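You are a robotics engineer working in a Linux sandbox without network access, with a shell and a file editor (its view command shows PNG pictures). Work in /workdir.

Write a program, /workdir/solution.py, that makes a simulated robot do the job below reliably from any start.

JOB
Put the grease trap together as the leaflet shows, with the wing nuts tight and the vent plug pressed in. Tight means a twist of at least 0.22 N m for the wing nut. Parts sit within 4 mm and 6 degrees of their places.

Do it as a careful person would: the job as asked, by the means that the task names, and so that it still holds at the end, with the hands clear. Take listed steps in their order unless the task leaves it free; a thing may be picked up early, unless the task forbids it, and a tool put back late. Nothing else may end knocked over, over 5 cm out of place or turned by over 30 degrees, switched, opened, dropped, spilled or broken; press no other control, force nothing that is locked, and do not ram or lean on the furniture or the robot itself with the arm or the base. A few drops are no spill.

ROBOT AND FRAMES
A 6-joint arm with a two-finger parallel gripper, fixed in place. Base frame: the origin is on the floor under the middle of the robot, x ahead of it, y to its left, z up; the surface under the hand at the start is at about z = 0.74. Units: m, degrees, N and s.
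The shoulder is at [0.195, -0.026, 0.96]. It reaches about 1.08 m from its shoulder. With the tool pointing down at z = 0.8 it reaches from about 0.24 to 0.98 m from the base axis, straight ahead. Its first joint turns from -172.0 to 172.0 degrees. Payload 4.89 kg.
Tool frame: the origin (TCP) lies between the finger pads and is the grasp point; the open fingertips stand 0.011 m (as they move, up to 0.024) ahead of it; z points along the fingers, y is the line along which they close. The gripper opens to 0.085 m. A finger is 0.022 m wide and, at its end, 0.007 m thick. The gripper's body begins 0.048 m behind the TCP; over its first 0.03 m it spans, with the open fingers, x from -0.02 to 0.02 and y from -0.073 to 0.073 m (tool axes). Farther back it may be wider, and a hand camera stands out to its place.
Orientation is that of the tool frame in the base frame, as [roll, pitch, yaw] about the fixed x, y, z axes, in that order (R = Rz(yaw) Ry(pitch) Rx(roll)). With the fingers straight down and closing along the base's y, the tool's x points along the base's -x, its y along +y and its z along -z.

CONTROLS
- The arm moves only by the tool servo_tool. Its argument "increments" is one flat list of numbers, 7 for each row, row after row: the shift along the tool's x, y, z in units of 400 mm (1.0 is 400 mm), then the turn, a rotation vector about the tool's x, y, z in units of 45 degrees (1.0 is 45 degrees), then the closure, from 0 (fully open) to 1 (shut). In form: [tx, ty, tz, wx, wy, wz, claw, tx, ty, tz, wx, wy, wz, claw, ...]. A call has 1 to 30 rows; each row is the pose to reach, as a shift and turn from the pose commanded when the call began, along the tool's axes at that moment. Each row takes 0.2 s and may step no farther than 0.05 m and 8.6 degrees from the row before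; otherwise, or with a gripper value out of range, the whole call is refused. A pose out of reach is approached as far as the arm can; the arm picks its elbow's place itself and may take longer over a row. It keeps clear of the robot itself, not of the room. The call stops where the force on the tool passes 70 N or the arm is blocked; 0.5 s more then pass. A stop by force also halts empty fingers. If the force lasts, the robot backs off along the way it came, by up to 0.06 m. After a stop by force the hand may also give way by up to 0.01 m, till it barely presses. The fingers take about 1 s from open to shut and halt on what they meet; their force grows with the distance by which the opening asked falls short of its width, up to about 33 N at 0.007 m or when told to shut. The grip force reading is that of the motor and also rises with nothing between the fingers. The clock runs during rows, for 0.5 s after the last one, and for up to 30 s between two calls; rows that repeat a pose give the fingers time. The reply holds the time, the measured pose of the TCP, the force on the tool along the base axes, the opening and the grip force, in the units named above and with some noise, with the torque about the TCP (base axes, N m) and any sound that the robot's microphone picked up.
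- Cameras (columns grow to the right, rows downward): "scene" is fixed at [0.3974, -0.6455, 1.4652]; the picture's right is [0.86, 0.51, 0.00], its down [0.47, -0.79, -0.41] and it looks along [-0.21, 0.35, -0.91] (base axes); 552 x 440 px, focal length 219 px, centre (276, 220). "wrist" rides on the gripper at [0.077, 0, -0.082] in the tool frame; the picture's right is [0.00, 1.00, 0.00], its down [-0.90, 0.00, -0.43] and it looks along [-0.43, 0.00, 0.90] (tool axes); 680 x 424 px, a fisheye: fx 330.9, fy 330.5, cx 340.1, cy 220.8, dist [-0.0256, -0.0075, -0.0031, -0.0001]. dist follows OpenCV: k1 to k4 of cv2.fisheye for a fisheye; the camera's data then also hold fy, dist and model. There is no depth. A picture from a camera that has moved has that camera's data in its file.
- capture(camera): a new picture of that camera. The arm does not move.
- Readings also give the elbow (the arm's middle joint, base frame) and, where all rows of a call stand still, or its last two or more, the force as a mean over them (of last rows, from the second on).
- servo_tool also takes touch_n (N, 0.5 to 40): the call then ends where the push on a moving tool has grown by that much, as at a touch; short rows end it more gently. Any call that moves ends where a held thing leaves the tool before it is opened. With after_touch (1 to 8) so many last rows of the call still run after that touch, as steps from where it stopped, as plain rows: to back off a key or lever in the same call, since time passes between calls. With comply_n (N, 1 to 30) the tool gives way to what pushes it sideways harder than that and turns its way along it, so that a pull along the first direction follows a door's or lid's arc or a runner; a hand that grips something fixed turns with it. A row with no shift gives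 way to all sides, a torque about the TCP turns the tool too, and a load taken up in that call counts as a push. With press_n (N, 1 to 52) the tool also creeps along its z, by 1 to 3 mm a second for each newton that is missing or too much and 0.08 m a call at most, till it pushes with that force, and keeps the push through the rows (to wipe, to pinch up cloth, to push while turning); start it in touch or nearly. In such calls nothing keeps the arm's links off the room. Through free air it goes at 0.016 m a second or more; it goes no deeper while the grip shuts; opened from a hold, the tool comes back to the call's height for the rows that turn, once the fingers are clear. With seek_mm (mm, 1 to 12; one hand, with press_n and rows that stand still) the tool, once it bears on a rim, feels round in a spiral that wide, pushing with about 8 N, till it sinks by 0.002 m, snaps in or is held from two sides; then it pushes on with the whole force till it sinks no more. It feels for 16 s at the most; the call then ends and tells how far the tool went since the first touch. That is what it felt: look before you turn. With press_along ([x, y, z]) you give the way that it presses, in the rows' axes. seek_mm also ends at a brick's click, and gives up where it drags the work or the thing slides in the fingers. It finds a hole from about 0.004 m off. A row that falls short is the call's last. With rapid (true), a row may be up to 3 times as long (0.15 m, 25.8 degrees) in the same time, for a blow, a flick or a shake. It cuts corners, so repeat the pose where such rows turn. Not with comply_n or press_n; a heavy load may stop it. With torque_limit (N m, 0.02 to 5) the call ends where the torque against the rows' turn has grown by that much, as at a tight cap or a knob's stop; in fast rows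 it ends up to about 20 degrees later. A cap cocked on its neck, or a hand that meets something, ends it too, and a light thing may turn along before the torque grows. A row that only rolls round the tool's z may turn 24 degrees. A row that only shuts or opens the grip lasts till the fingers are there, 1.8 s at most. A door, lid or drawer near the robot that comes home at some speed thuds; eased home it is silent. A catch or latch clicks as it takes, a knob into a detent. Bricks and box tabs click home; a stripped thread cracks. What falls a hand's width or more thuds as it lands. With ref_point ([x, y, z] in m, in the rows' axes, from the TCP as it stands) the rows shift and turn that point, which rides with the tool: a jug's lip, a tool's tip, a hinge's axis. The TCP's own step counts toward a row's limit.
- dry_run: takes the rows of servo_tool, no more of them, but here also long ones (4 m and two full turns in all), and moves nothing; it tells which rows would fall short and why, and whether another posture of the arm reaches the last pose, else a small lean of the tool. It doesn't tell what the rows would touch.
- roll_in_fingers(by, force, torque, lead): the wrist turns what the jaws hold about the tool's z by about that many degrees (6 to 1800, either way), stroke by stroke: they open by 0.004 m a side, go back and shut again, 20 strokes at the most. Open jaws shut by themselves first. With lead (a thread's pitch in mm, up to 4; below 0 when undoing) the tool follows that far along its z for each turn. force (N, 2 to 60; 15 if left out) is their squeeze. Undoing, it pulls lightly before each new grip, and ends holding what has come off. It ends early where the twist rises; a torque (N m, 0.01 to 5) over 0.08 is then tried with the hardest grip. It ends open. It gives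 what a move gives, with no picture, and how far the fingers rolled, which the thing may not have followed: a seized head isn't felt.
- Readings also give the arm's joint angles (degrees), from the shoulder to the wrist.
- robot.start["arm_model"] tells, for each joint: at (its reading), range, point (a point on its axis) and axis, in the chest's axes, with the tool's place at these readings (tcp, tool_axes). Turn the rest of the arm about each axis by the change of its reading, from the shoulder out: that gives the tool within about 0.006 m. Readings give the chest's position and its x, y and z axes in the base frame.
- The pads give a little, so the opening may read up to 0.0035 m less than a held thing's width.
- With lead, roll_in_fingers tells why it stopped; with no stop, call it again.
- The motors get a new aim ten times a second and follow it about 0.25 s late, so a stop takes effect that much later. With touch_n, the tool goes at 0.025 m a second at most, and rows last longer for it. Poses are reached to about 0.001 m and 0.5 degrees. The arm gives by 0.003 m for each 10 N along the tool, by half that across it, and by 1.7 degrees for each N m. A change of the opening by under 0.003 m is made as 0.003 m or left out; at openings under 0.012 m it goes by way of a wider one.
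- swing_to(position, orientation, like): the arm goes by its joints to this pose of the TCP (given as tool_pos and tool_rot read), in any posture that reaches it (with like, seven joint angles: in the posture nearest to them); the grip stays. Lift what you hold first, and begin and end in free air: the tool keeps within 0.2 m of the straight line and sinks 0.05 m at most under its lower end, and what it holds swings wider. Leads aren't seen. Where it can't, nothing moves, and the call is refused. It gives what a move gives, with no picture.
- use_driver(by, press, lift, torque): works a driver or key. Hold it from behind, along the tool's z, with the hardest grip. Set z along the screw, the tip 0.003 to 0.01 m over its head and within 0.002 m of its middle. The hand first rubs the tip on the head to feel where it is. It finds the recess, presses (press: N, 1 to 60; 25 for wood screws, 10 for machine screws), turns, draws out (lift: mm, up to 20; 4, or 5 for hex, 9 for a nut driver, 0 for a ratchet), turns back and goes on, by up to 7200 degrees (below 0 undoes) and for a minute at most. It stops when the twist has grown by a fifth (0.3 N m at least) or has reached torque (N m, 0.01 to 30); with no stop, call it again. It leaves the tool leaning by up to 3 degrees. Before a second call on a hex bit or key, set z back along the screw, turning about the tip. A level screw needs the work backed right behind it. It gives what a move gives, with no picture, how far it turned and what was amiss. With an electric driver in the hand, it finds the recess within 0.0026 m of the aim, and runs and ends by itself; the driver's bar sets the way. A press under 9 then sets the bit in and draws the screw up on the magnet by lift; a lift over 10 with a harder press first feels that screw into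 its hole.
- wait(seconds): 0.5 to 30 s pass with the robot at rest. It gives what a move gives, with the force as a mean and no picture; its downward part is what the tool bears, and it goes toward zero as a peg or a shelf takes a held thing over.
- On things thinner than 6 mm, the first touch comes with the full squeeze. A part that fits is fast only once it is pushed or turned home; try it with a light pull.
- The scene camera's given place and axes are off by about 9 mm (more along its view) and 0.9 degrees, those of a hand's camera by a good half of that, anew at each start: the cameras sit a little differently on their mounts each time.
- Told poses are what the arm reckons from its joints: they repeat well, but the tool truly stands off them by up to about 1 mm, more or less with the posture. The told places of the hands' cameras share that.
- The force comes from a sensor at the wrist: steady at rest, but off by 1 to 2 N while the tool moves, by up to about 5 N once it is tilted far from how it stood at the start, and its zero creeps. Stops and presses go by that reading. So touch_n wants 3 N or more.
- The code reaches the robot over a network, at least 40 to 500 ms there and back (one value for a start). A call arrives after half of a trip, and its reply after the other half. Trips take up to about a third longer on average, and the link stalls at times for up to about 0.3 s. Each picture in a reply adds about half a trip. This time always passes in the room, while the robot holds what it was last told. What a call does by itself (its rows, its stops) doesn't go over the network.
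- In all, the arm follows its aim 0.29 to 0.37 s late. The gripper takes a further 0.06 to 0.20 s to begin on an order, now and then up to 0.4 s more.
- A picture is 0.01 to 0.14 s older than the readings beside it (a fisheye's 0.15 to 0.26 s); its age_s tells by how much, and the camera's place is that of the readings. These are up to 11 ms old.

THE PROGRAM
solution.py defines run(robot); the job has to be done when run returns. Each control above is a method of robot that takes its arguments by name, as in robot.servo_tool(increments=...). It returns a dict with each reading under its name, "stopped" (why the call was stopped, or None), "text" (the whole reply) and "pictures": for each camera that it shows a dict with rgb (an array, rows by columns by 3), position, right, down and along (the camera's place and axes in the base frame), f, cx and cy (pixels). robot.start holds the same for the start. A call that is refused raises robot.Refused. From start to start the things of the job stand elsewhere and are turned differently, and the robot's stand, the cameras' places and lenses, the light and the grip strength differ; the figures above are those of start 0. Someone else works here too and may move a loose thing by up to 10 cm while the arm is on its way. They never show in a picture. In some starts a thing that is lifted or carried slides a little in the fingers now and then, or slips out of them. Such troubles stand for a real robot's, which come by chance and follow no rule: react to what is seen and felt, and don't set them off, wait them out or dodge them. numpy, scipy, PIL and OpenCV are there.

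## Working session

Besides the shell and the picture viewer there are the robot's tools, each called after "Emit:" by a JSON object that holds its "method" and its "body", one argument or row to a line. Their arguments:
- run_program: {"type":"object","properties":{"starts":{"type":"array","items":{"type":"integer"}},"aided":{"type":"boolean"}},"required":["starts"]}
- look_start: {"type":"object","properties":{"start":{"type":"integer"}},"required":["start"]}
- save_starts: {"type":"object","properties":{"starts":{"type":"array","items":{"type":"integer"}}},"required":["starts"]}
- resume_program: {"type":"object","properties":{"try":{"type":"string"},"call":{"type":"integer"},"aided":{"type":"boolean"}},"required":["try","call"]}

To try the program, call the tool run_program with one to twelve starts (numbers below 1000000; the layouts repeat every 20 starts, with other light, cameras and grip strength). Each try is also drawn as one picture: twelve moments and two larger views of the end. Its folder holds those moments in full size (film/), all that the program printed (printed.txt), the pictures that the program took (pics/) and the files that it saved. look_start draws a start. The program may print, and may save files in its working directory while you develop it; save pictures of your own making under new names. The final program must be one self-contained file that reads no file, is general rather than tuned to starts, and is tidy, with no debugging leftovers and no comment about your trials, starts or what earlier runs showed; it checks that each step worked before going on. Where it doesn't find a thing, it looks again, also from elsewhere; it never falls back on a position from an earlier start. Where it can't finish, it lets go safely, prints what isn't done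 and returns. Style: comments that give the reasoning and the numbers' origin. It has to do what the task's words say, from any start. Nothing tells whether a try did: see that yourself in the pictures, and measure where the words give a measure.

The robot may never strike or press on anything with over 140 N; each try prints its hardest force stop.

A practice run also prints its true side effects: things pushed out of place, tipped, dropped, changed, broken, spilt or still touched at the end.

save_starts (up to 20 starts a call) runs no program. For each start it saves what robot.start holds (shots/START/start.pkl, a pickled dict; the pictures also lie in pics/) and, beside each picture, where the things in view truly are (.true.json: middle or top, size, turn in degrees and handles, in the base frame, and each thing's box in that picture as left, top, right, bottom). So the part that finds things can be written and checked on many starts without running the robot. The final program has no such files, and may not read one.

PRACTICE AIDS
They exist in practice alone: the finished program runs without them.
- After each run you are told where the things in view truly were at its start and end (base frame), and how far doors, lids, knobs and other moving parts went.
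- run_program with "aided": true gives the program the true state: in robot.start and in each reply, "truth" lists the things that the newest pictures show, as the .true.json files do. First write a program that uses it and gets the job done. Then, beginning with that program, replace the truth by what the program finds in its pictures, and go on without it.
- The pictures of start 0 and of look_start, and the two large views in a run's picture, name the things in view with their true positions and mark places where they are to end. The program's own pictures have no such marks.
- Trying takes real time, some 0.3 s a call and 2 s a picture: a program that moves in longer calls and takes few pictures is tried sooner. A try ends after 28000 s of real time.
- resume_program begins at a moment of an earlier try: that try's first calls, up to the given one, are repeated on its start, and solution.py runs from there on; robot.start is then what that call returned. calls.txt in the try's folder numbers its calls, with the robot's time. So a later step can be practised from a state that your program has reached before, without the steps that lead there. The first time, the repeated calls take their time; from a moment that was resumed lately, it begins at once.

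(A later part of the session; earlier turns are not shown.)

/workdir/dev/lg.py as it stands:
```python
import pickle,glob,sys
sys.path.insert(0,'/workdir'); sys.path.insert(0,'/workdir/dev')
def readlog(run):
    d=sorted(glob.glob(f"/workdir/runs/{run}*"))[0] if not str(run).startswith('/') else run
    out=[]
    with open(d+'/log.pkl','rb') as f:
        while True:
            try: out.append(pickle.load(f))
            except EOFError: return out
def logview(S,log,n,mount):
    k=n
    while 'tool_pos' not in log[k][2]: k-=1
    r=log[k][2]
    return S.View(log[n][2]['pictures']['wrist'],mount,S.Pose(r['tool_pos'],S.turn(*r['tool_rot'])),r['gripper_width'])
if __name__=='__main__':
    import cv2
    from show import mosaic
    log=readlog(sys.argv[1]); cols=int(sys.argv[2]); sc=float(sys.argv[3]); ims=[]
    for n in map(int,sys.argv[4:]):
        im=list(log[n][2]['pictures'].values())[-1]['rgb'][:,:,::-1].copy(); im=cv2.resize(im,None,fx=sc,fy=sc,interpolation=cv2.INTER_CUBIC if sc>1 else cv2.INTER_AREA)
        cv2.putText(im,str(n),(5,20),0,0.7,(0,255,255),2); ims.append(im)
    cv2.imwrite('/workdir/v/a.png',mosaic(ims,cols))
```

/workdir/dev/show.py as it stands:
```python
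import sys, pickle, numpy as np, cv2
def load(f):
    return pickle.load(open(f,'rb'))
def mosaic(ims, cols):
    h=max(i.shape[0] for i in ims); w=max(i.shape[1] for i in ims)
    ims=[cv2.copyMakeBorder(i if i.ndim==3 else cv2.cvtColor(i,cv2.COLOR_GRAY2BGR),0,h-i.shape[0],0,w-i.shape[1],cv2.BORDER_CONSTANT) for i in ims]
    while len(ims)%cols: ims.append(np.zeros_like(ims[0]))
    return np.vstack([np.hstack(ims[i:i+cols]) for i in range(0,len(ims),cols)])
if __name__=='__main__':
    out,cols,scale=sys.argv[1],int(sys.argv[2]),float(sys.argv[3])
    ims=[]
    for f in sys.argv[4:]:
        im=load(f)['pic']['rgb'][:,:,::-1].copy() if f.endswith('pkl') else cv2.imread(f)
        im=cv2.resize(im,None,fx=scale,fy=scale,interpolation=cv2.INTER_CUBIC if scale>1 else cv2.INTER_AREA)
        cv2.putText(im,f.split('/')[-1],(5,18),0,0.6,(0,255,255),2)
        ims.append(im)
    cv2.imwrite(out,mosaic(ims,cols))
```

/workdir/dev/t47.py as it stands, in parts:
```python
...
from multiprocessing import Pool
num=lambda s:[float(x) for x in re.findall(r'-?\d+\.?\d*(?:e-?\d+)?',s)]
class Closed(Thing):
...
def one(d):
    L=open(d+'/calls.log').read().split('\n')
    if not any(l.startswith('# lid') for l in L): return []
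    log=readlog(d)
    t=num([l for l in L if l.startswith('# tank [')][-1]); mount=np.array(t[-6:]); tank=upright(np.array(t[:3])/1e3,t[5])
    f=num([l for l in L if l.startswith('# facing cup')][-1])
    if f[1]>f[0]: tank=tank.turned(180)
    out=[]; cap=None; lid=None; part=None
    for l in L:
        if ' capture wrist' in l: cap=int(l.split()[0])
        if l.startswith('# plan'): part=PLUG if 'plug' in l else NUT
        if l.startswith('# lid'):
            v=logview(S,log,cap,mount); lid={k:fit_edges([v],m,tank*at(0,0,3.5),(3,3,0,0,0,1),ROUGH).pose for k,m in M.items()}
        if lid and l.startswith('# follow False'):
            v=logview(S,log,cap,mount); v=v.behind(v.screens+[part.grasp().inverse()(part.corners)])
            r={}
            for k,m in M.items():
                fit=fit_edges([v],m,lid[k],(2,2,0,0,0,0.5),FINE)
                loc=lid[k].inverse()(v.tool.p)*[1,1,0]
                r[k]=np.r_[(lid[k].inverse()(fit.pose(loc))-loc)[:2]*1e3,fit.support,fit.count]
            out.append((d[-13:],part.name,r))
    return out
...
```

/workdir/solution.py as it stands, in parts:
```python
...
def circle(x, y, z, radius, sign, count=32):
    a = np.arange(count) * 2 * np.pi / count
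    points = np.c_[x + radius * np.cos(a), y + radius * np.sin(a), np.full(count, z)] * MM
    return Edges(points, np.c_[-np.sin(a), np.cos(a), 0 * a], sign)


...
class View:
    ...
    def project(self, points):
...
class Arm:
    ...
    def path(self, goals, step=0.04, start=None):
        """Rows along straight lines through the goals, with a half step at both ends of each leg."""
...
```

Emit:
{"method": "run_program", "body": {
  "starts": [121,123,124,127,128,129,130,131,134,140,141,146]
}}

```text
start 121: the program ran to its end; ended at 573 s after 219 calls; force stops 0; side effects: none; picture: runs/027_start121/film.png
truly, at the start (base frame, m): grease trap tank middle [0.389, -0.623, 0.806], turned 133.0 degrees; blue baffle middle [0.23, -0.854, 0.791], turned -38.0 degrees; yellow baffle middle [0.135, -0.781, 0.791], turned -38.0 degrees; green baffle middle [0.182, -0.818, 0.791], turned -38.0 degrees; strainer basket middle [0.083, -0.709, 0.789], turned -128.0 degrees; skimming cup middle [0.019, -0.792, 0.776], turned -128.0 degrees; inlet pipe middle [0.144, -0.94, 0.771], turned -128.0 degrees; outlet pipe middle [0.077, -0.888, 0.786], turned -128.0 degrees; trap lid middle [0.683, -0.343, 0.771], turned 164.0 degrees; wing nut middle [0.36, -0.448, 0.751], turned -37.0 degrees; wing nut middle [0.461, -0.419, 0.754], turned -136.0 degrees; wing nut middle [0.503, -0.462, 0.754], turned -136.0 degrees; wing nut middle [0.544, -0.506, 0.754], turned -136.0 degrees; vent plug middle [0.586, -0.549, 0.758], turned -137.0 degrees; grease trap parts tray middle [0.561, -0.407, 0.748], turned -136.0 degrees
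truly, at the end (base frame, m): grease trap tank middle [0.389, -0.623, 0.806], turned 133.0 degrees; blue baffle middle [0.439, -0.678, 0.797], turned -47.0 degrees; yellow baffle middle [0.39, -0.626, 0.797], turned -47.0 degrees; green baffle middle [0.336, -0.569, 0.797], turned -47.0 degrees; strainer basket middle [0.415, -0.651, 0.795], turned -47.0 degrees; skimming cup middle [0.364, -0.597, 0.807], turned -64.0 degrees; inlet pipe middle [0.389, -0.799, 0.757], turned 52.0 degrees; outlet pipe middle [0.319, -0.549, 0.802], turned -70.0 degrees; trap lid middle [0.683, -0.343, 0.771], turned 164.0 degrees; wing nut middle [0.461, -0.419, 0.754], turned -136.0 degrees; wing nut middle [0.503, -0.462, 0.754], turned -136.0 degrees; wing nut middle [0.544, -0.506, 0.754], turned -136.0 degrees; vent plug middle [0.586, -0.549, 0.758], turned -137.0 degrees; grease trap leaflet middle [0.608, -0.809, 0.873], turned -136.0 degrees
Stopped, as no inlet pipe was found. Not done: inlet pipe, lid, wing nut, wing nut, wing nut, wing nut, vent plug.

start 123: the program ran to its end; ended at 1128 s after 403 calls; force stops 0; side effects: none; picture: runs/027_start123/film.png
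truly, at the start (base frame, m): grease trap tank middle [0.696, 0.004, 0.806], turned -87.0 degrees; blue baffle middle [0.84, -0.265, 0.791], turned 0.0 degrees; yellow baffle middle [0.72, -0.265, 0.791], turned 0.0 degrees; green baffle middle [0.78, -0.265, 0.791], turned 0.0 degrees; strainer basket middle [0.635, -0.24, 0.789], turned -90.0 degrees; skimming cup middle [0.635, -0.345, 0.776], turned -90.0 degrees; inlet pipe middle [0.825, -0.385, 0.771], turned -90.0 degrees; outlet pipe middle [0.74, -0.385, 0.786], turned -90.0 degrees; trap lid middle [0.593, 0.388, 0.77], turned 171.0 degrees; wing nut middle [0.581, 0.252, 0.754], turned -90.0 degrees; wing nut middle [0.641, 0.252, 0.754], turned -90.0 degrees; wing nut middle [0.701, 0.252, 0.754], turned -90.0 degrees; wing nut middle [0.761, 0.252, 0.754], turned -90.0 degrees; vent plug middle [0.821, 0.252, 0.758], turned -90.0 degrees; grease trap parts tray middle [0.725, -0.31, 0.752], turned -90.0 degrees
truly, at the end (base frame, m): grease trap tank middle [0.696, 0.003, 0.806], turned -88.0 degrees; trap lid middle [0.696, 0.003, 0.871], turned -88.0 degrees; wing nut middle [0.642, 0.139, 0.867], turned 52.0 degrees; wing nut middle [0.738, 0.143, 0.867], turned 56.0 degrees; wing nut middle [0.653, -0.136, 0.867], turned 23.0 degrees; wing nut middle [0.749, -0.132, 0.867], turned 27.0 degrees; vent plug middle [0.7, -0.082, 0.867], turned 167.0 degrees; grease trap parts tray middle [0.727, -0.31, 0.752], turned -90.0 degrees; grease trap leaflet middle [1.017, -0.046, 0.873], turned -93.0 degrees
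The grease trap is put together.

start 124: the program ran to its end; ended at 1580 s after 521 calls; force stops 0; side effects: none; picture: runs/027_start124/film.png
truly, at the start (base frame, m): grease trap tank middle [0.586, -0.273, 0.806], turned -5.0 degrees; blue baffle middle [0.719, -0.481, 0.791], turned 23.0 degrees; yellow baffle middle [0.608, -0.527, 0.791], turned 23.0 degrees; green baffle middle [0.664, -0.504, 0.791], turned 23.0 degrees; strainer basket middle [0.52, -0.537, 0.789], turned -67.0 degrees; skimming cup middle [0.561, -0.634, 0.776], turned -67.0 degrees; inlet pipe middle [0.752, -0.597, 0.771], turned -67.0 degrees; outlet pipe middle [0.673, -0.63, 0.786], turned -67.0 degrees; trap lid middle [0.569, 0.14, 0.771], turned 32.0 degrees; wing nut middle [0.524, -0.072, 0.754], turned -149.0 degrees; wing nut middle [0.589, -0.013, 0.754], turned -69.0 degrees; wing nut middle [0.645, 0.008, 0.754], turned -69.0 degrees; wing nut middle [0.701, 0.03, 0.754], turned -69.0 degrees; vent plug middle [0.757, 0.052, 0.758], turned -69.0 degrees; grease trap parts tray middle [0.617, 0.083, 0.748], turned -69.0 degrees
truly, at the end (base frame, m): grease trap tank middle [0.586, -0.273, 0.806], turned -5.0 degrees; trap lid middle [0.588, -0.273, 0.871], turned -5.0 degrees; wing nut middle [0.453, -0.214, 0.867], turned 20.0 degrees; wing nut middle [0.72, -0.333, 0.867], turned 18.0 degrees; wing nut middle [0.445, -0.309, 0.867], turned -9.0 degrees; wing nut middle [0.728, -0.238, 0.867], turned 18.0 degrees; vent plug middle [0.673, -0.28, 0.867], turned -26.0 degrees; grease trap leaflet middle [0.958, -0.239, 0.873], turned -93.0 degrees; grease trap parts tray middle [0.634, -0.565, 0.752], turned -67.0 degrees
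The grease trap is put together.

start 127: the program ran to its end; ended at 1162 s after 397 calls; force stops 0; side effects: none; picture: runs/027_start127/film.png
truly, at the start (base frame, m): grease trap tank middle [0.656, -0.209, 0.806], turned -26.0 degrees; blue baffle middle [0.795, -0.472, 0.791], turned 11.0 degrees; yellow baffle middle [0.678, -0.495, 0.791], turned 11.0 degrees; green baffle middle [0.736, -0.484, 0.791], turned 11.0 degrees; strainer basket middle [0.589, -0.488, 0.789], turned -79.0 degrees; skimming cup middle [0.61, -0.591, 0.776], turned -79.0 degrees; inlet pipe middle [0.804, -0.593, 0.771], turned -79.0 degrees; outlet pipe middle [0.721, -0.609, 0.786], turned -79.0 degrees; trap lid middle [0.785, 0.187, 0.771], turned 19.0 degrees; wing nut middle [0.465, 0.012, 0.751], turned 29.0 degrees; wing nut middle [0.665, 0.03, 0.754], turned -90.0 degrees; wing nut middle [0.725, 0.03, 0.754], turned -90.0 degrees; wing nut middle [0.785, 0.03, 0.754], turned -90.0 degrees; vent plug middle [0.845, 0.03, 0.758], turned -90.0 degrees; grease trap parts tray middle [0.691, -0.539, 0.752], turned -79.0 degrees
truly, at the end (base frame, m): grease trap tank middle [0.656, -0.208, 0.806], turned -26.0 degrees; trap lid middle [0.656, -0.208, 0.871], turned -26.0 degrees; wing nut middle [0.552, -0.105, 0.867], turned 31.0 degrees; wing nut middle [0.759, -0.312, 0.867], turned 28.0 degrees; wing nut middle [0.801, -0.225, 0.867], turned 23.0 degrees; wing nut middle [0.511, -0.192, 0.867], turned 33.0 degrees; vent plug middle [0.733, -0.245, 0.867], turned -102.0 degrees; grease trap leaflet middle [1.022, -0.172, 0.873], turned -91.0 degrees; grease trap parts tray middle [0.691, -0.539, 0.752], turned -79.0 degrees
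The grease trap is put together.

start 128: the program ran to its end; ended at 1256 s after 389 calls; force stops 0; side effects: none; picture: runs/027_start128/film.png
truly, at the start (base frame, m): grease trap tank middle [0.638, -0.103, 0.806], turned -38.0 degrees; blue baffle middle [0.817, -0.405, 0.791], turned -4.0 degrees; yellow baffle middle [0.698, -0.396, 0.791], turned -4.0 degrees; green baffle middle [0.758, -0.4, 0.791], turned -4.0 degrees; strainer basket middle [0.615, -0.364, 0.789], turned -94.0 degrees; skimming cup middle [0.607, -0.469, 0.776], turned -94.0 degrees; inlet pipe middle [0.793, -0.523, 0.771], turned -94.0 degrees; outlet pipe middle [0.708, -0.517, 0.786], turned -94.0 degrees; trap lid middle [0.814, 0.304, 0.771], turned -5.0 degrees; wing nut middle [0.5, 0.159, 0.751], turned -143.0 degrees; wing nut middle [0.665, 0.13, 0.754], turned -90.0 degrees; wing nut middle [0.725, 0.13, 0.754], turned -90.0 degrees; wing nut middle [0.785, 0.13, 0.754], turned -90.0 degrees; vent plug middle [0.845, 0.13, 0.758], turned -90.0 degrees
truly, at the end (base frame, m): grease trap tank middle [0.638, -0.103, 0.806], turned -38.0 degrees; trap lid middle [0.639, -0.103, 0.871], turned -38.0 degrees; wing nut middle [0.559, 0.02, 0.867], turned -138.0 degrees; wing nut middle [0.776, -0.151, 0.867], turned 13.0 degrees; wing nut middle [0.5, -0.055, 0.867], turned 20.0 degrees; wing nut middle [0.716, -0.227, 0.867], turned 17.0 degrees; vent plug middle [0.706, -0.156, 0.867], turned -128.0 degrees; grease trap leaflet middle [1.003, -0.112, 0.873], turned -88.0 degrees; grease trap parts tray middle [0.7, -0.441, 0.752], turned -94.0 degrees
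The grease trap is put together.

start 129: the program ran to its end; ended at 1121 s after 392 calls; force stops 0; side effects: none; picture: runs/027_start129/film.png
truly, at the start (base frame, m): grease trap tank middle [0.542, 0.472, 0.806], turned -111.0 degrees; blue baffle middle [0.799, 0.364, 0.791], turned 41.0 degrees; yellow baffle middle [0.709, 0.285, 0.791], turned 41.0 degrees; green baffle middle [0.754, 0.324, 0.791], turned 41.0 degrees; strainer basket middle [0.628, 0.248, 0.789], turned -49.0 degrees; skimming cup middle [0.697, 0.169, 0.776], turned -49.0 degrees; inlet pipe middle [0.867, 0.264, 0.771], turned -49.0 degrees; outlet pipe middle [0.803, 0.208, 0.786], turned -49.0 degrees; trap lid middle [0.338, 0.863, 0.771], turned 6.0 degrees; wing nut middle [0.293, 0.485, 0.751], turned 178.0 degrees; wing nut middle [0.378, 0.633, 0.754], turned -45.0 degrees; wing nut middle [0.421, 0.675, 0.754], turned -45.0 degrees; wing nut middle [0.463, 0.718, 0.754], turned -45.0 degrees; vent plug middle [0.505, 0.76, 0.758], turned -45.0 degrees; grease trap parts tray middle [0.742, 0.254, 0.752], turned -49.0 degrees
truly, at the end (base frame, m): grease trap tank middle [0.541, 0.472, 0.806], turned -111.0 degrees; trap lid middle [0.541, 0.474, 0.871], turned -111.0 degrees; wing nut middle [0.636, 0.583, 0.867], turned -88.0 degrees; wing nut middle [0.535, 0.326, 0.867], turned -118.0 degrees; wing nut middle [0.547, 0.618, 0.867], turned 95.0 degrees; wing nut middle [0.446, 0.361, 0.867], turned 93.0 degrees; vent plug middle [0.51, 0.395, 0.867], turned -21.0 degrees; grease trap parts tray middle [0.742, 0.254, 0.752], turned -49.0 degrees; grease trap leaflet middle [0.82, 0.644, 0.873], turned -55.0 degrees
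The grease trap is put together.

start 130: the program ran to its end; ended at 1313 s after 448 calls; force stops 0; side effects: none; picture: runs/027_start130/film.png
truly, at the start (base frame, m): grease trap tank middle [0.557, 0.006, 0.806], turned 9.0 degrees; blue baffle middle [0.668, -0.231, 0.791], turned 8.0 degrees; yellow baffle middle [0.549, -0.247, 0.791], turned 8.0 degrees; green baffle middle [0.608, -0.239, 0.791], turned 8.0 degrees; strainer basket middle [0.461, -0.234, 0.789], turned -82.0 degrees; skimming cup middle [0.475, -0.338, 0.776], turned -82.0 degrees; inlet pipe middle [0.669, -0.352, 0.771], turned -82.0 degrees; outlet pipe middle [0.585, -0.364, 0.786], turned -82.0 degrees; trap lid middle [0.565, 0.389, 0.771], turned -9.0 degrees; wing nut middle [0.484, 0.188, 0.754], turned -160.0 degrees; wing nut middle [0.555, 0.235, 0.754], turned -89.0 degrees; wing nut middle [0.615, 0.236, 0.754], turned -89.0 degrees; wing nut middle [0.675, 0.237, 0.754], turned -89.0 degrees; vent plug middle [0.735, 0.239, 0.758], turned -89.0 degrees; grease trap parts tray middle [0.56, -0.291, 0.752], turned -82.0 degrees
truly, at the end (base frame, m): grease trap tank middle [0.557, 0.006, 0.806], turned 9.0 degrees; trap lid middle [0.557, 0.006, 0.871], turned 8.0 degrees; wing nut middle [0.413, 0.033, 0.867], turned -149.0 degrees; wing nut middle [0.7, -0.021, 0.867], turned -145.0 degrees; wing nut middle [0.686, 0.074, 0.867], turned -142.0 degrees; wing nut middle [0.427, -0.062, 0.867], turned -146.0 degrees; vent plug middle [0.641, 0.018, 0.867], turned -95.0 degrees; grease trap leaflet middle [0.897, -0.055, 0.873], turned -94.0 degrees; grease trap parts tray middle [0.613, 0.316, 0.748], turned -89.0 degrees; grease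 trap parts tray middle [0.56, -0.291, 0.752], turned -82.0 degrees
The grease trap is put together.

start 131: the program ran to its end; ended at 1144 s after 397 calls; force stops 0; side effects: none; picture: runs/027_start131/film.png
truly, at the start (base frame, m): grease trap tank middle [0.436, 0.476, 0.806], turned 58.0 degrees; blue baffle middle [0.716, 0.341, 0.791], turned 53.0 degrees; yellow baffle middle [0.643, 0.245, 0.791], turned 53.0 degrees; green baffle middle [0.679, 0.293, 0.791], turned 53.0 degrees; strainer basket middle [0.572, 0.193, 0.789], turned -37.0 degrees; skimming cup middle [0.655, 0.129, 0.776], turned -37.0 degrees; inlet pipe middle [0.802, 0.256, 0.771], turned -37.0 degrees; outlet pipe middle [0.751, 0.188, 0.786], turned -37.0 degrees; trap lid middle [0.134, 0.753, 0.771], turned 46.0 degrees; wing nut middle [0.189, 0.385, 0.751], turned 73.0 degrees; wing nut middle [0.272, 0.598, 0.754], turned -45.0 degrees; wing nut middle [0.315, 0.64, 0.754], turned -45.0 degrees; wing nut middle [0.357, 0.682, 0.754], turned -45.0 degrees; vent plug middle [0.399, 0.725, 0.758], turned -45.0 degrees; grease trap parts tray middle [0.682, 0.222, 0.752], turned -37.0 degrees
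truly, at the end (base frame, m): grease trap tank middle [0.436, 0.476, 0.806], turned 57.0 degrees; trap lid middle [0.436, 0.477, 0.871], turned 57.0 degrees; wing nut middle [0.321, 0.385, 0.867], turned 82.0 degrees; wing nut middle [0.402, 0.334, 0.867], turned -96.0 degrees; wing nut middle [0.469, 0.618, 0.867], turned -72.0 degrees; wing nut middle [0.55, 0.566, 0.867], turned 79.0 degrees; vent plug middle [0.482, 0.549, 0.867], turned -47.0 degrees; grease trap leaflet middle [0.705, 0.651, 0.873], turned -44.0 degrees; grease trap parts tray middle [0.258, 0.697, 0.748], turned -45.0 degrees
The grease trap is put together.

start 134: the program ran to its end; ended at 1268 s after 424 calls; force stops 0; side effects: none; picture: runs/027_start134/film.png
truly, at the start (base frame, m): grease trap tank middle [0.557, -0.512, 0.806], turned -68.0 degrees; blue baffle middle [0.447, -0.776, 0.791], turned -41.0 degrees; yellow baffle middle [0.356, -0.698, 0.791], turned -41.0 degrees; green baffle middle [0.401, -0.737, 0.791], turned -41.0 degrees; strainer basket middle [0.308, -0.624, 0.789], turned -131.0 degrees; skimming cup middle [0.239, -0.703, 0.776], turned -131.0 degrees; inlet pipe middle [0.357, -0.857, 0.771], turned -131.0 degrees; outlet pipe middle [0.293, -0.802, 0.786], turned -131.0 degrees; trap lid middle [0.915, -0.23, 0.771], turned -134.0 degrees; wing nut middle [0.484, -0.219, 0.751], turned 45.0 degrees; wing nut middle [0.704, -0.308, 0.754], turned -135.0 degrees; wing nut middle [0.746, -0.35, 0.754], turned -135.0 degrees; wing nut middle [0.788, -0.392, 0.754], turned -135.0 degrees; vent plug middle [0.831, -0.435, 0.758], turned -135.0 degrees
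truly, at the end (base frame, m): grease trap tank middle [0.557, -0.512, 0.806], turned -68.0 degrees; trap lid middle [0.557, -0.512, 0.871], turned -68.0 degrees; wing nut middle [0.55, -0.366, 0.867], turned -17.0 degrees; wing nut middle [0.564, -0.658, 0.867], turned 165.0 degrees; wing nut middle [0.653, -0.622, 0.867], turned 164.0 degrees; wing nut middle [0.461, -0.402, 0.867], turned 169.0 degrees; vent plug middle [0.589, -0.591, 0.867], turned -158.0 degrees; grease trap leaflet middle [0.833, -0.659, 0.873], turned -135.0 degrees; grease trap parts tray middle [0.332, -0.737, 0.752], turned -131.0 degrees
The grease trap is put together.

start 140: the program ran to its end; ended at 2827 s after 847 calls; force stops 0; side effects: none; picture: runs/027_start140/film.png
truly, at the start (base frame, m): grease trap tank middle [0.356, -0.631, 0.806], turned -137.0 degrees; blue baffle middle [0.22, -0.901, 0.791], turned -51.0 degrees; yellow baffle middle [0.144, -0.808, 0.791], turned -51.0 degrees; green baffle middle [0.182, -0.854, 0.791], turned -51.0 degrees; strainer basket middle [0.109, -0.726, 0.789], turned -141.0 degrees; skimming cup middle [0.028, -0.793, 0.776], turned -141.0 degrees; inlet pipe middle [0.118, -0.965, 0.771], turned -141.0 degrees; outlet pipe middle [0.064, -0.9, 0.786], turned -141.0 degrees; trap lid middle [0.696, -0.358, 0.771], turned 12.0 degrees; wing nut middle [0.352, -0.459, 0.751], turned 45.0 degrees; wing nut middle [0.487, -0.44, 0.754], turned -133.0 degrees; wing nut middle [0.575, -0.522, 0.754], turned -133.0 degrees; vent plug middle [0.618, -0.563, 0.758], turned -133.0 degrees
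truly, at the end (base frame, m): grease trap tank middle [0.357, -0.631, 0.806], turned -137.0 degrees; trap lid middle [0.357, -0.631, 0.871], turned -137.0 degrees; wing nut middle [0.155, -0.693, 0.753], turned -75.0 degrees; wing nut middle [0.424, -0.502, 0.867], turned -18.0 degrees; wing nut middle [0.535, -0.486, 0.756], turned -131.0 degrees; wing nut middle [0.289, -0.761, 0.867], turned -26.0 degrees; vent plug middle [0.618, -0.563, 0.758], turned -133.0 degrees; grease trap parts tray middle [0.585, -0.423, 0.748], turned -133.0 degrees; grease trap leaflet middle [0.634, -0.806, 0.873], turned -136.0 degrees
Stopped, as the wing nut couldn't be made out from near by. Not done: wing nut, wing nut, vent plug.

start 141: the program ran to its end; ended at 1245 s after 426 calls; force stops 0; side effects: none; picture: runs/027_start141/film.png
truly, at the start (base frame, m): grease trap tank middle [0.389, -0.623, 0.806], turned 133.0 degrees; blue baffle middle [0.229, -0.854, 0.791], turned -38.0 degrees; yellow baffle middle [0.135, -0.781, 0.791], turned -38.0 degrees; green baffle middle [0.182, -0.818, 0.791], turned -38.0 degrees; strainer basket middle [0.083, -0.709, 0.789], turned -128.0 degrees; skimming cup middle [0.018, -0.792, 0.776], turned -128.0 degrees; inlet pipe middle [0.144, -0.94, 0.771], turned -128.0 degrees; outlet pipe middle [0.077, -0.888, 0.786], turned -128.0 degrees; trap lid middle [0.683, -0.343, 0.771], turned 164.0 degrees; wing nut middle [0.36, -0.448, 0.751], turned -37.0 degrees; wing nut middle [0.461, -0.419, 0.754], turned -136.0 degrees; wing nut middle [0.503, -0.462, 0.754], turned -136.0 degrees; wing nut middle [0.544, -0.506, 0.754], turned -136.0 degrees; vent plug middle [0.585, -0.549, 0.758],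 turned -137.0 degrees; grease trap parts tray middle [0.561, -0.407, 0.748], turned -136.0 degrees
truly, at the end (base frame, m): grease trap tank middle [0.389, -0.623, 0.806], turned 133.0 degrees; trap lid middle [0.389, -0.625, 0.871], turned 133.0 degrees; wing nut middle [0.448, -0.756, 0.867], turned -24.0 degrees; wing nut middle [0.329, -0.489, 0.867], turned -25.0 degrees; wing nut middle [0.518, -0.691, 0.867], turned -23.0 degrees; wing nut middle [0.259, -0.555, 0.867], turned -20.0 degrees; vent plug middle [0.331, -0.562, 0.867], turned -123.0 degrees; grease trap parts tray middle [0.561, -0.407, 0.748], turned -136.0 degrees; grease trap leaflet middle [0.607, -0.808, 0.873], turned -136.0 degrees; grease trap parts tray middle [0.111, -0.82, 0.752], turned -128.0 degrees
The grease trap is put together.

start 146: the program ran to its end; ended at 1070 s after 394 calls; force stops 0; side effects: none; picture: runs/027_start146/film.png
truly, at the start (base frame, m): grease trap tank middle [0.456, 0.483, 0.806], turned 40.0 degrees; blue baffle middle [0.707, 0.372, 0.791], turned 51.0 degrees; yellow baffle middle [0.631, 0.279, 0.791], turned 51.0 degrees; green baffle middle [0.669, 0.325, 0.791], turned 51.0 degrees; strainer basket middle [0.557, 0.229, 0.789], turned -39.0 degrees; skimming cup middle [0.639, 0.163, 0.776], turned -39.0 degrees; inlet pipe middle [0.79, 0.284, 0.771], turned -39.0 degrees; outlet pipe middle [0.736, 0.219, 0.786], turned -39.0 degrees; trap lid middle [0.296, 0.835, 0.768], turned 42.0 degrees; wing nut middle [0.235, 0.382, 0.751], turned -144.0 degrees; wing nut middle [0.283, 0.641, 0.754], turned -47.0 degrees; wing nut middle [0.327, 0.681, 0.754], turned -47.0 degrees; wing nut middle [0.371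, 0.722, 0.754], turned -47.0 degrees; vent plug middle [0.415, 0.763, 0.758], turned -47.0 degrees
truly, at the end (base frame, m): grease trap tank middle [0.455, 0.483, 0.806], turned 40.0 degrees; trap lid middle [0.455, 0.485, 0.871], turned 40.0 degrees; wing nut middle [0.319, 0.43, 0.867], turned -87.0 degrees; wing nut middle [0.381, 0.357, 0.867], turned -79.0 degrees; wing nut middle [0.529, 0.609, 0.867], turned -91.0 degrees; wing nut middle [0.591, 0.536, 0.867], turned -90.0 degrees; vent plug middle [0.52, 0.54, 0.867], turned -66.0 degrees; grease trap leaflet middle [0.743, 0.637, 0.873], turned -44.0 degrees; grease trap parts tray middle [0.272, 0.74, 0.748], turned -47.0 degrees; grease trap parts tray middle [0.669, 0.255, 0.752], turned -39.0 degrees
The grease trap is put together.
The hand isn't clear, as the arm was stopped: stopped in row 3: the held thing left the tool; the commanded pose is now the measured one.
```

```bash
cd /workdir; grep TROUBLE runs/027*/calls.log | cut -c6-170; echo; tail -22 runs/027_start146/calls.log | cut -c1-330
```

```text
027_start121/calls.log:# TROUBLE the arm was stopped: stopped in row 3: the held thing left the tool; the commanded pose is now the measured one
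027_start121/calls.log:# TROUBLE the arm was stopped: stopped in row 16: the held thing left the tool; the commanded pose is now the measured one
027_start121/calls.log:# TROUBLE no inlet pipe was found
027_start124/calls.log:# TROUBLE the fingers missed the wing nut
027_start124/calls.log:# TROUBLE the fingers missed the wing nut
027_start124/calls.log:# TROUBLE the fingers missed the wing nut
027_start130/calls.log:# TROUBLE the arm was stopped: stopped in row 7: the held thing left the tool; the commanded pose is now the measured one
027_start130/calls.log:# TROUBLE the arm was stopped: stopped in row 7: the held thing left the tool; the commanded pose is now the measured one
027_start130/calls.log:# TROUBLE the wing nut sits badly between the fingers
027_start134/calls.log:# TROUBLE the arm was stopped: stopped in row 7: the held thing left the tool; the commanded pose is now the measured one
027_start140/calls.log:# TROUBLE the arm was stopped: stopped in row 3: the held thing left the tool; the commanded pose is now the measured one
027_start140/calls.log:# TROUBLE the arm was stopped: stopped in row 19: the held thing left the tool; the commanded pose is now the measured one
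027_start140/calls.log:# TROUBLE the arm was stopped: stopped in row 6: the held thing left the tool; the commanded pose is now the measured one
027_start140/calls.log:# TROUBLE the wing nut couldn't be made out from near by
027_start140/calls.log:# TROUBLE the wing nut couldn't be made out from near by
027_start140/calls.log:# TROUBLE the wing nut couldn't be made out from near by
027_start140/calls.log:# TROUBLE the wing nut couldn't be made out from near by
027_start140/calls.log:# TROUBLE the wing nut couldn't be made out from near by
027_start140/calls.log:# TROUBLE the wing nut couldn't be made out from near by
027_start140/calls.log:# TROUBLE the wing nut couldn't be made out from near by
027_start140/calls.log:# TROUBLE the wing nut couldn't be made out from near by
027_start141/calls.log:# TROUBLE the arm was stopped: stopped in row 6: the held thing left the tool; the commanded pose is now the measured one

380 t1039.3 r7  p[0.4138, 0.7628, 0.804] [179.9, -0.1, -120.0] F[0.11, -0.17, -0.96] M-0.02 w0.0241 g33.6 j-4.1 
381 t1043.4 r17  p[0.5194, 0.5387, 0.9443] [-179.7, -0.1, -139.6] F[-0.05, -0.18, -0.6] M-0.01 w0.0241 g34.1 j-1.6 
382 capture wrist real2020 
#   in hand 0.62 42
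# slide [-0.0 0.1 0.0 | 0.00 0.00 -0.00]
# follow False [0.0 0.9 0.0 | 0.00 0.00 -0.27] 0.72 81 ('[0.0 1.0 0.0 | 0.00 0.00 -0.30]', (0.72), 81)
383 t1045.6 r5  p[0.5194, 0.5387, 0.9444] [-179.7, -0.1, -139.6] F[-0.03, 0.0, -0.5] M-0.02 w0.0241 g33.7 j-1.6 
384 t1047.4 r3 {'touch_n': 5} p[0.519, 0.5391, 0.9153] [-179.7, -0.2, -139.6] F[0.3, -0.1, -0.1] M-0.01 w0.0241 g33.7 j-1.6 
385 t1048.6 r3  p[0.5191, 0.539, 0.9154] [-179.7, -0.1, -139.6] F[0.17, -0.15, -0.13] M0.0 w0.0241 g33.6 j-1.6 
386 t1049.9 r3  p[0.5191, 0.539, 0.9154] [-179.7, -0.1, -139.6] F[0.16, -0.14, -0.14] M-0.01 w0.0241 g33.9 j-1.6 
387 t1052.2 r10 {'touch_n': 5} p[0.5192, 0.5396, 0.8987] [-179.8, 0.0, -139.7] F[0.3, 0.2, -2.6] M-0.01 w0.0241 g34.4 j-1.5 stopped in row 9: TOUCH
# down 0 [0.1 0.2 4.6 | -0.20 -0.10 0.12]
388 t1059.8 r8 {'press_n': 28, 'press_along': '', 'seek_mm': 5} p[0.5215, 0.541, 0.8962] [179.1, -1.1, -139.4] F[-1.3, -0.2, 8.86] M-0.01 w0.0238 g33.5 j-2.2 the tool went since the first touch: [0.0023, 0.0015, -0.0016] | stopped in row 8: it sank and bears again, or is held from two sides; the commanded pose is now the measure
# sought [2.5 0.1 2.1 | 0.90 1.00 0.42]
389 t1061.2 r2  p[0.522, 0.5418, 0.8961] [179.1, -1.1, -139.4] F[-0.04, -0.39, -0.14] M-0.01 w0.0443 g0.0 j-2.2 
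390 t1063.9 r6  p[0.5183, 0.5382, 0.9184] [179.9, -0.2, -140.0] F[0.31, -0.09, -0.37] M-0.02 w0.0155 g0.1 j-1.4 
391 t1066.3 r12 {'touch_n': 5} p[0.5183, 0.5379, 0.9074] [179.9, -0.2, -140.0] F[0.3, -0.2, 0.3] M-0.01 w0.0155 g0.1 j-1.4 stopped in row 9: TOUCH
392 t1069.1 r8 {'press_n': 28, 'press_along': ''} p[0.5175, 0.5385, 0.902] [179.7, 0.0, -139.8] F[-5.46, -3.22, 22.11] M-0.03 w0.0155 g2.6 j-1.5 heard: snap
# feel vent plug -1.3
393 t1070.1 r8  p[0.5183, 0.5379, 0.9592] [-179.8, 0.1, -139.8] F[-0.1, 0.0, -0.6] M-0.02 w0.0058 g0.1 j-1.4 stopped in row 3: the held thing left the tool; the commanded pose is now the measured one
394 capture wrist real2087 
# END []
```

```bash
cd /workdir; awk '/plan inlet/{f=1} f' runs/027_start121/calls.log | cut -c1-250 | head -70
```

```text
# plan inlet pipe cost 13.4 tilt 10 j6 -3
162 t436.7 r22  p[0.1096, -0.874, 0.9621] [-179.9, 0.2, -180.0] F[-1.24, -0.69, 0.29] M-0.02 w0.0852 g0.0 j-95.6 
163 capture wrist real836 
# matches inlet pipe [('[143.0 -937.7 797.2 | 0.00 0.00 0.00]', (0.98), 64)]
# plan inlet pipe cost 13.4 tilt 10 j6 -3
164 t443.1 r20  p[0.143, -0.9349, 0.8349] [179.8, 10.0, 90.1] F[-1.48, -1.12, 0.06] M0.01 w0.0503 g0.2 j-3.3 
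165 capture wrist real846 
# near [143.0 -937.7 797.2 | 0.00 0.00 0.00] [143.8 -938.1 796.2 | 0.00 0.00 -90.00] 0 0 0.91 64
166 t444.7 r3  p[0.1439, -0.9357, 0.835] [179.8, 10.0, 90.1] F[-1.67, -0.61, 0.51] M0.02 w0.0503 g0.0 j-3.3 
167 t447.9 r12 {'touch_n': 5} p[0.1442, -0.9356, 0.8012] [179.8, 10.0, 90.1] F[-1.5, -1.0, 0.2] M0.03 w0.0503 g0.0 j-3.3 
168 t450.1 r2  p[0.1443, -0.9356, 0.8015] [179.9, 10.0, 90.1] F[-1.56, -1.11, 0.27] M0.03 w0.0343 g24.7 j-3.3 
169 capture wrist real860 
#   in hand 0.79 145
# gripped [-0.0 -0.9 -0.0 | -0.00 0.89 -0.00] 0.79
170 t452.5 r7  p[0.1441, -0.9354, 0.8221] [179.8, 10.0, 90.1] F[-1.49, -0.95, -0.69] M0.0 w0.0343 g24.2 j-3.3 
171 t456.4 r20  p[0.4463, -0.7008, 0.9639] [180.0, 10.1, 132.2] F[-1.8, -0.7, 0.4] M0.02 w0.0 g20.2 j-23.9 heard: thud | stopped in row 16: the held thing left the tool; the commanded pose is now the measured one
# TROUBLE the arm was stopped: stopped in row 16: the held thing left the tool; the commanded pose is now the measured one
172 t458.4 r2  p[0.446, -0.7011, 0.9639] [179.9, 10.2, 132.2] F[-1.79, -0.88, 0.34] M0.03 w0.0503 g0.0 j-23.9 
173 t460.1 r5  p[0.4461, -0.7008, 0.9997] [179.9, 10.1, 132.2] F[-1.4, -1.0, -0.1] M0.01 w0.0503 g0.0 j-23.9 
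# plan inlet pipe cost 45.4 tilt 0 j6 -23
174 t465.4 r17  p[0.4779, -0.675, 0.9619] [-179.8, 0.1, 42.1] F[-1.25, -1.08, 0.43] M-0.02 w0.0852 g0.1 j70.0 
175 capture wrist real880 
# matches inlet pipe [('[444.9 -660.9 764.7 | 88.32 0.01 -130.09]', (0.53), 132), ('[428.6 -684.4 762.6 | 89.57 0.01 -149.17]', (0.43), 127)]
176 t469.9 r17  p[0.4351, -0.6891, 0.9159] [179.8, 0.1, 132.2] F[-1.0, -0.79, 0.25] M0.0 w0.0852 g0.0 j-23.6 
177 capture wrist real889 
# matches inlet pipe [('[469.3 -646.0 756.8 | 92.44 0.09 132.08]', (0.44), 262), ('[443.4 -611.6 755.8 | 89.14 -0.03 131.65]', (0.4), 262), ('[473.0 -645.3 760.2 | 99.82 -0.26 131.92]', (0.57), 258), ('[442.8 -617.2 759.5 | 93.74 -0.04 137.27]', (0.4
178 t474.6 r15  p[0.6683, -0.51, 1.0876] [-179.9, -5.0, 117.7] F[-1.22, -0.79, 0.18] M-0.04 w0.0852 g0.0 j12.2 
179 capture wrist real898 
180 t479.1 r17  p[0.6689, -0.5066, 1.0881] [179.8, -4.9, -152.2] F[-1.11, -0.6, 0.09] M-0.03 w0.0852 g0.0 j-75.8 
181 capture wrist real905 
# matches inlet pipe [('[640.4 -404.4 748.3 | 100.80 0.03 -16.58]', (0.41), 265), ('[636.7 -666.7 765.2 | 89.30 -0.00 -145.51]', (0.44), 254), ('[415.4 -653.1 763.0 | 85.92 -0.06 -46.62]', (0.47), 126), ('[706.5 -767.4 752.3 | 96.78 -0.18 -142.03]', 
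182 t485.4 r21  p[0.1379, -0.7894, 1.0883] [180.0, -4.9, 117.9] F[-0.78, -0.67, 0.33] M-0.03 w0.0852 g0.0 j-31.1 
183 capture wrist real915 
184 t489.8 r17  p[0.1337, -0.7891, 1.0883] [-179.9, -4.9, 28.0] F[-1.27, -0.68, 0.46] M-0.02 w0.0852 g0.1 j56.3 
185 capture wrist real922 
# matches inlet pipe [('[402.9 -649.3 797.8 | 0.00 0.00 0.00]', (0.45), 64), ('[75.4 -625.0 755.7 | 90.55 -0.02 146.80]', (0.43), 262), ('[299.9 -551.4 764.4 | 81.52 0.07 129.86]', (0.54), 158), ('[272.4 -553.0 760.1 | 89.92 -0.00 -131.10]', (0.47), 
186 t495.5 r17  p[0.4249, -0.4351, 1.0882] [-179.8, -5.0, 118.0] F[-1.08, -0.95, 0.38] M-0.05 w0.0852 g0.0 j-1.5 
187 capture wrist real932 
188 t499.9 r17  p[0.4259, -0.4315, 1.0882] [-179.9, -5.0, -152.1] F[-1.49, -1.02, 0.04] M-0.03 w0.0852 g0.1 j-89.1 
189 capture wrist real939 
# matches inlet pipe [('[411.1 -569.3 760.3 | 102.11 0.04 135.70]', (0.45), 265), ('[526.6 -354.2 759.4 | 91.72 0.04 -112.02]', (0.4), 261), ('[274.3 -567.4 752.4 | 95.76 0.08 -139.56]', (0.52), 233), ('[312.6 -529.9 757.4 | 95.90 0.01 -138.18]', (0.
190 t505.4 r17  p[0.213, -0.5477, 1.0885] [-179.9, -5.0, 117.9] F[-1.17, -0.6, 0.14] M-0.04 w0.0852 g0.1 j-24.9 
191 capture wrist real946 
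192 t509.8 r17  p[0.2092, -0.5461, 1.0877] [-179.9, -4.9, 27.8] F[-1.16, -1.3, -0.04] M-0.02 w0.0852 g0.0 j61.8 
193 capture wrist real951 
# matches inlet pipe [('[355.8 -640.1 797.9 | 0.00 0.00 0.00]', (0.41), 128), ('[281.4 -605.9 762.6 | 87.41 0.04 -43.15]', (0.51), 264), ('[312.9 -653.2 761.9 | 86.33 0.10 -48.81]', (0.62), 265), ('[349.9 -487.6 765.8 | 90.56 -0.03 -132.60]', (0.48),
194 t515.4 r17  p[0.4333, -0.7052, 1.0882] [-179.8, -5.1, 117.9] F[-1.38, -1.02, -0.01] M-0.04 w0.0852 g0.1 j-9.3 
195 capture wrist real958 
196 t519.8 r17  p[0.4362, -0.7081, 1.0886] [-179.8, -5.0, -152.2] F[-1.45, -0.92, -0.27] M-0.04 w0.0852 g0.0 j-98.0 
197 capture wrist real963 
# matches inlet pipe [('[310.3 -524.5 799.3 | 0.00 0.00 0.00]', (0.48), 64), ('[393.1 -671.8 759.0 | 97.63 0.02 -45.13]', (0.51), 264), ('[617.1 -575.4 757.5 | 84.61 0.01 43.21]', (0.42), 265), ('[413.3 -595.0 756.3 | 89.62 0.01 -134.99]', (0.62), 26
198 t526.7 r24  p[0.6668, -0.5113, 1.0884] [-180.0, -4.9, 77.8] F[-1.11, -1.03, 0.04] M-0.04 w0.0852 g0.0 j51.1 
199 capture wrist real971 
200 t531.0 r17  p[0.6703, -0.5082, 1.0877] [-180.0, -4.8, 167.6] F[-1.42, -1.17, -0.31] M-0.04 w0.0852 g0.1 j-36.2 
201 capture wrist real976 
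# matches inlet pipe [('[604.3 -702.8 798.5 | 0.00 0.00 0.00]', (0.42), 128), ('[636.1 -658.6 760.6 | 91.92 0.07 -156.72]', (0.43), 248), ('[571.2 -703.9 754.4 | 102.66 -0.05 -137.49]', (0.53), 264), ('[636.1 -658.6 760.6 | 91.92 0.07 -156.72]', (0.4
202 t537.5 r21  p[0.1386, -0.7891, 1.0881] [179.8, -4.9, 158.0] F[-1.35, -0.74, 0.18] M-0.05 w0.0852 g0.0 j-70.6 
203 capture wrist real983 
204 t541.9 r17  p[0.1351, -0.7896, 1.0882] [-179.8, -5.0, 68.0] F[-1.05, -1.21, 0.0] M-0.04 w0.0852 g0.1 j17.2 
205 capture wrist real988 
# matches inlet pipe [('[402.7 -679.8 797.8 | 0.00 0.00 0.00]', (0.5), 58), ('[394.8 -887.3 765.1 | 87.88 -0.05 -40.32]', (0.53), 250), ('[307.6 -543.1 761.1 | 86.48 -0.21 129.19]', (0.52), 125), ('[286.6 -536.7 760.7 | 91.12 0.07 -131.05]', (0.51), 
206 t547.4 r17  p[0.4232, -0.4352, 1.0878] [180.0, -5.0, 77.6] F[-1.24, -0.87, 0.41] M-0.04 w0.0852 g0.1 j37.1 
207 capture wrist real994 
208 t551.8 r17  p[0.4263, -0.4332, 1.0882] [179.9, -5.0, 167.7] F[-1.41, -1.06, 0.14] M-0.05 w0.0852 g0.1 j-49.3 
209 capture wrist real998 
# matches inlet pipe [('[282.4 -557.8 760.3 | 84.53 -0.11 -133.11]', (0.4), 262), ('[302.9 -528.2 761.0 | 88.10 -0.03 -132.48]', (0.45), 264), ('[299.3 -528.1 757.7 | 88.93 0.08 -129.83]', (0.43), 263), ('[285.6 -544.5 763.7 | 89.48 -0.00 -138.30]', 
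210 t556.4 r12  p[0.2134, -0.5458, 1.0885] [179.9, -5.0, 157.6] F[-1.5, -0.88, -0.03] M-0.06 w0.0852 g0.1 j-63.6 
211 capture wrist real1005 
212 t560.8 r17  p[0.2104, -0.5472, 1.0881] [-179.8, -5.1, 67.9] F[-0.88, -0.89, 0.16] M-0.04 w0.0852 g0.1 j22.9 
213 capture wrist real1009 
```

```bash
cd /workdir/dev; python3 - <<'E'
import sys,re; sys.path.insert(0,'/workdir')
import numpy as np, cv2
from lg import *
import solution as S
from show import mosaic
log=readlog('027_start121')
L=open('/workdir/runs/027_start121/calls.log').read().split('\n')
num=lambda s:[float(x) for x in re.findall(r'-?\d+\.?\d*(?:e-?\d+)?',s)]
mount=np.array(num([l for l in L if l.startswith('# tank [')][-1])[-6:])
ims=[]
for n in 175,177,183,195,197,205:
    v=logview(S,log,n,mount)
    im=v.picture['rgb'][:,:,::-1].copy()
    u=v.project(np.array([[0.389,-0.799,0.757]]))[0]
    cv2.circle(im,tuple(int(a) for a in u),45,(0,0,255),1); cv2.putText(im,str(n),(5,20),0,0.7,(0,255,255),2)
    ims.append(im)
cv2.imwrite('/workdir/v/a.png',mosaic(ims,2))
E
sed -n '/^197 capture/,+1p' ../runs/027_start121/calls.log | cut -c1-1200
```

```text
197 capture wrist real963 
# matches inlet pipe [('[310.3 -524.5 799.3 | 0.00 0.00 0.00]', (0.48), 64), ('[393.1 -671.8 759.0 | 97.63 0.02 -45.13]', (0.51), 264), ('[617.1 -575.4 757.5 | 84.61 0.01 43.21]', (0.42), 265), ('[413.3 -595.0 756.3 | 89.62 0.01 -134.99]', (0.62), 260), ('[438.9 -636.2 750.9 | 99.69 -0.06 136.78]', (0.62), 256), ('[413.9 -596.9 758.5 | 89.91 0.00 39.79]', (0.47), 266), ('[430.3 -546.2 765.8 | 85.91 0.07 123.65]', (0.46), 260), ('[301.2 -645.7 760.1 | 86.46 -0.04 -46.15]', (0.47), 264), ('[444.9 -525.7 765.0 | 84.72 -0.20 131.81]', (0.44), 264), ('[331.6 -496.2 761.6 | 90.14 -0.01 -47.29]', (0.53), 130)]
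```

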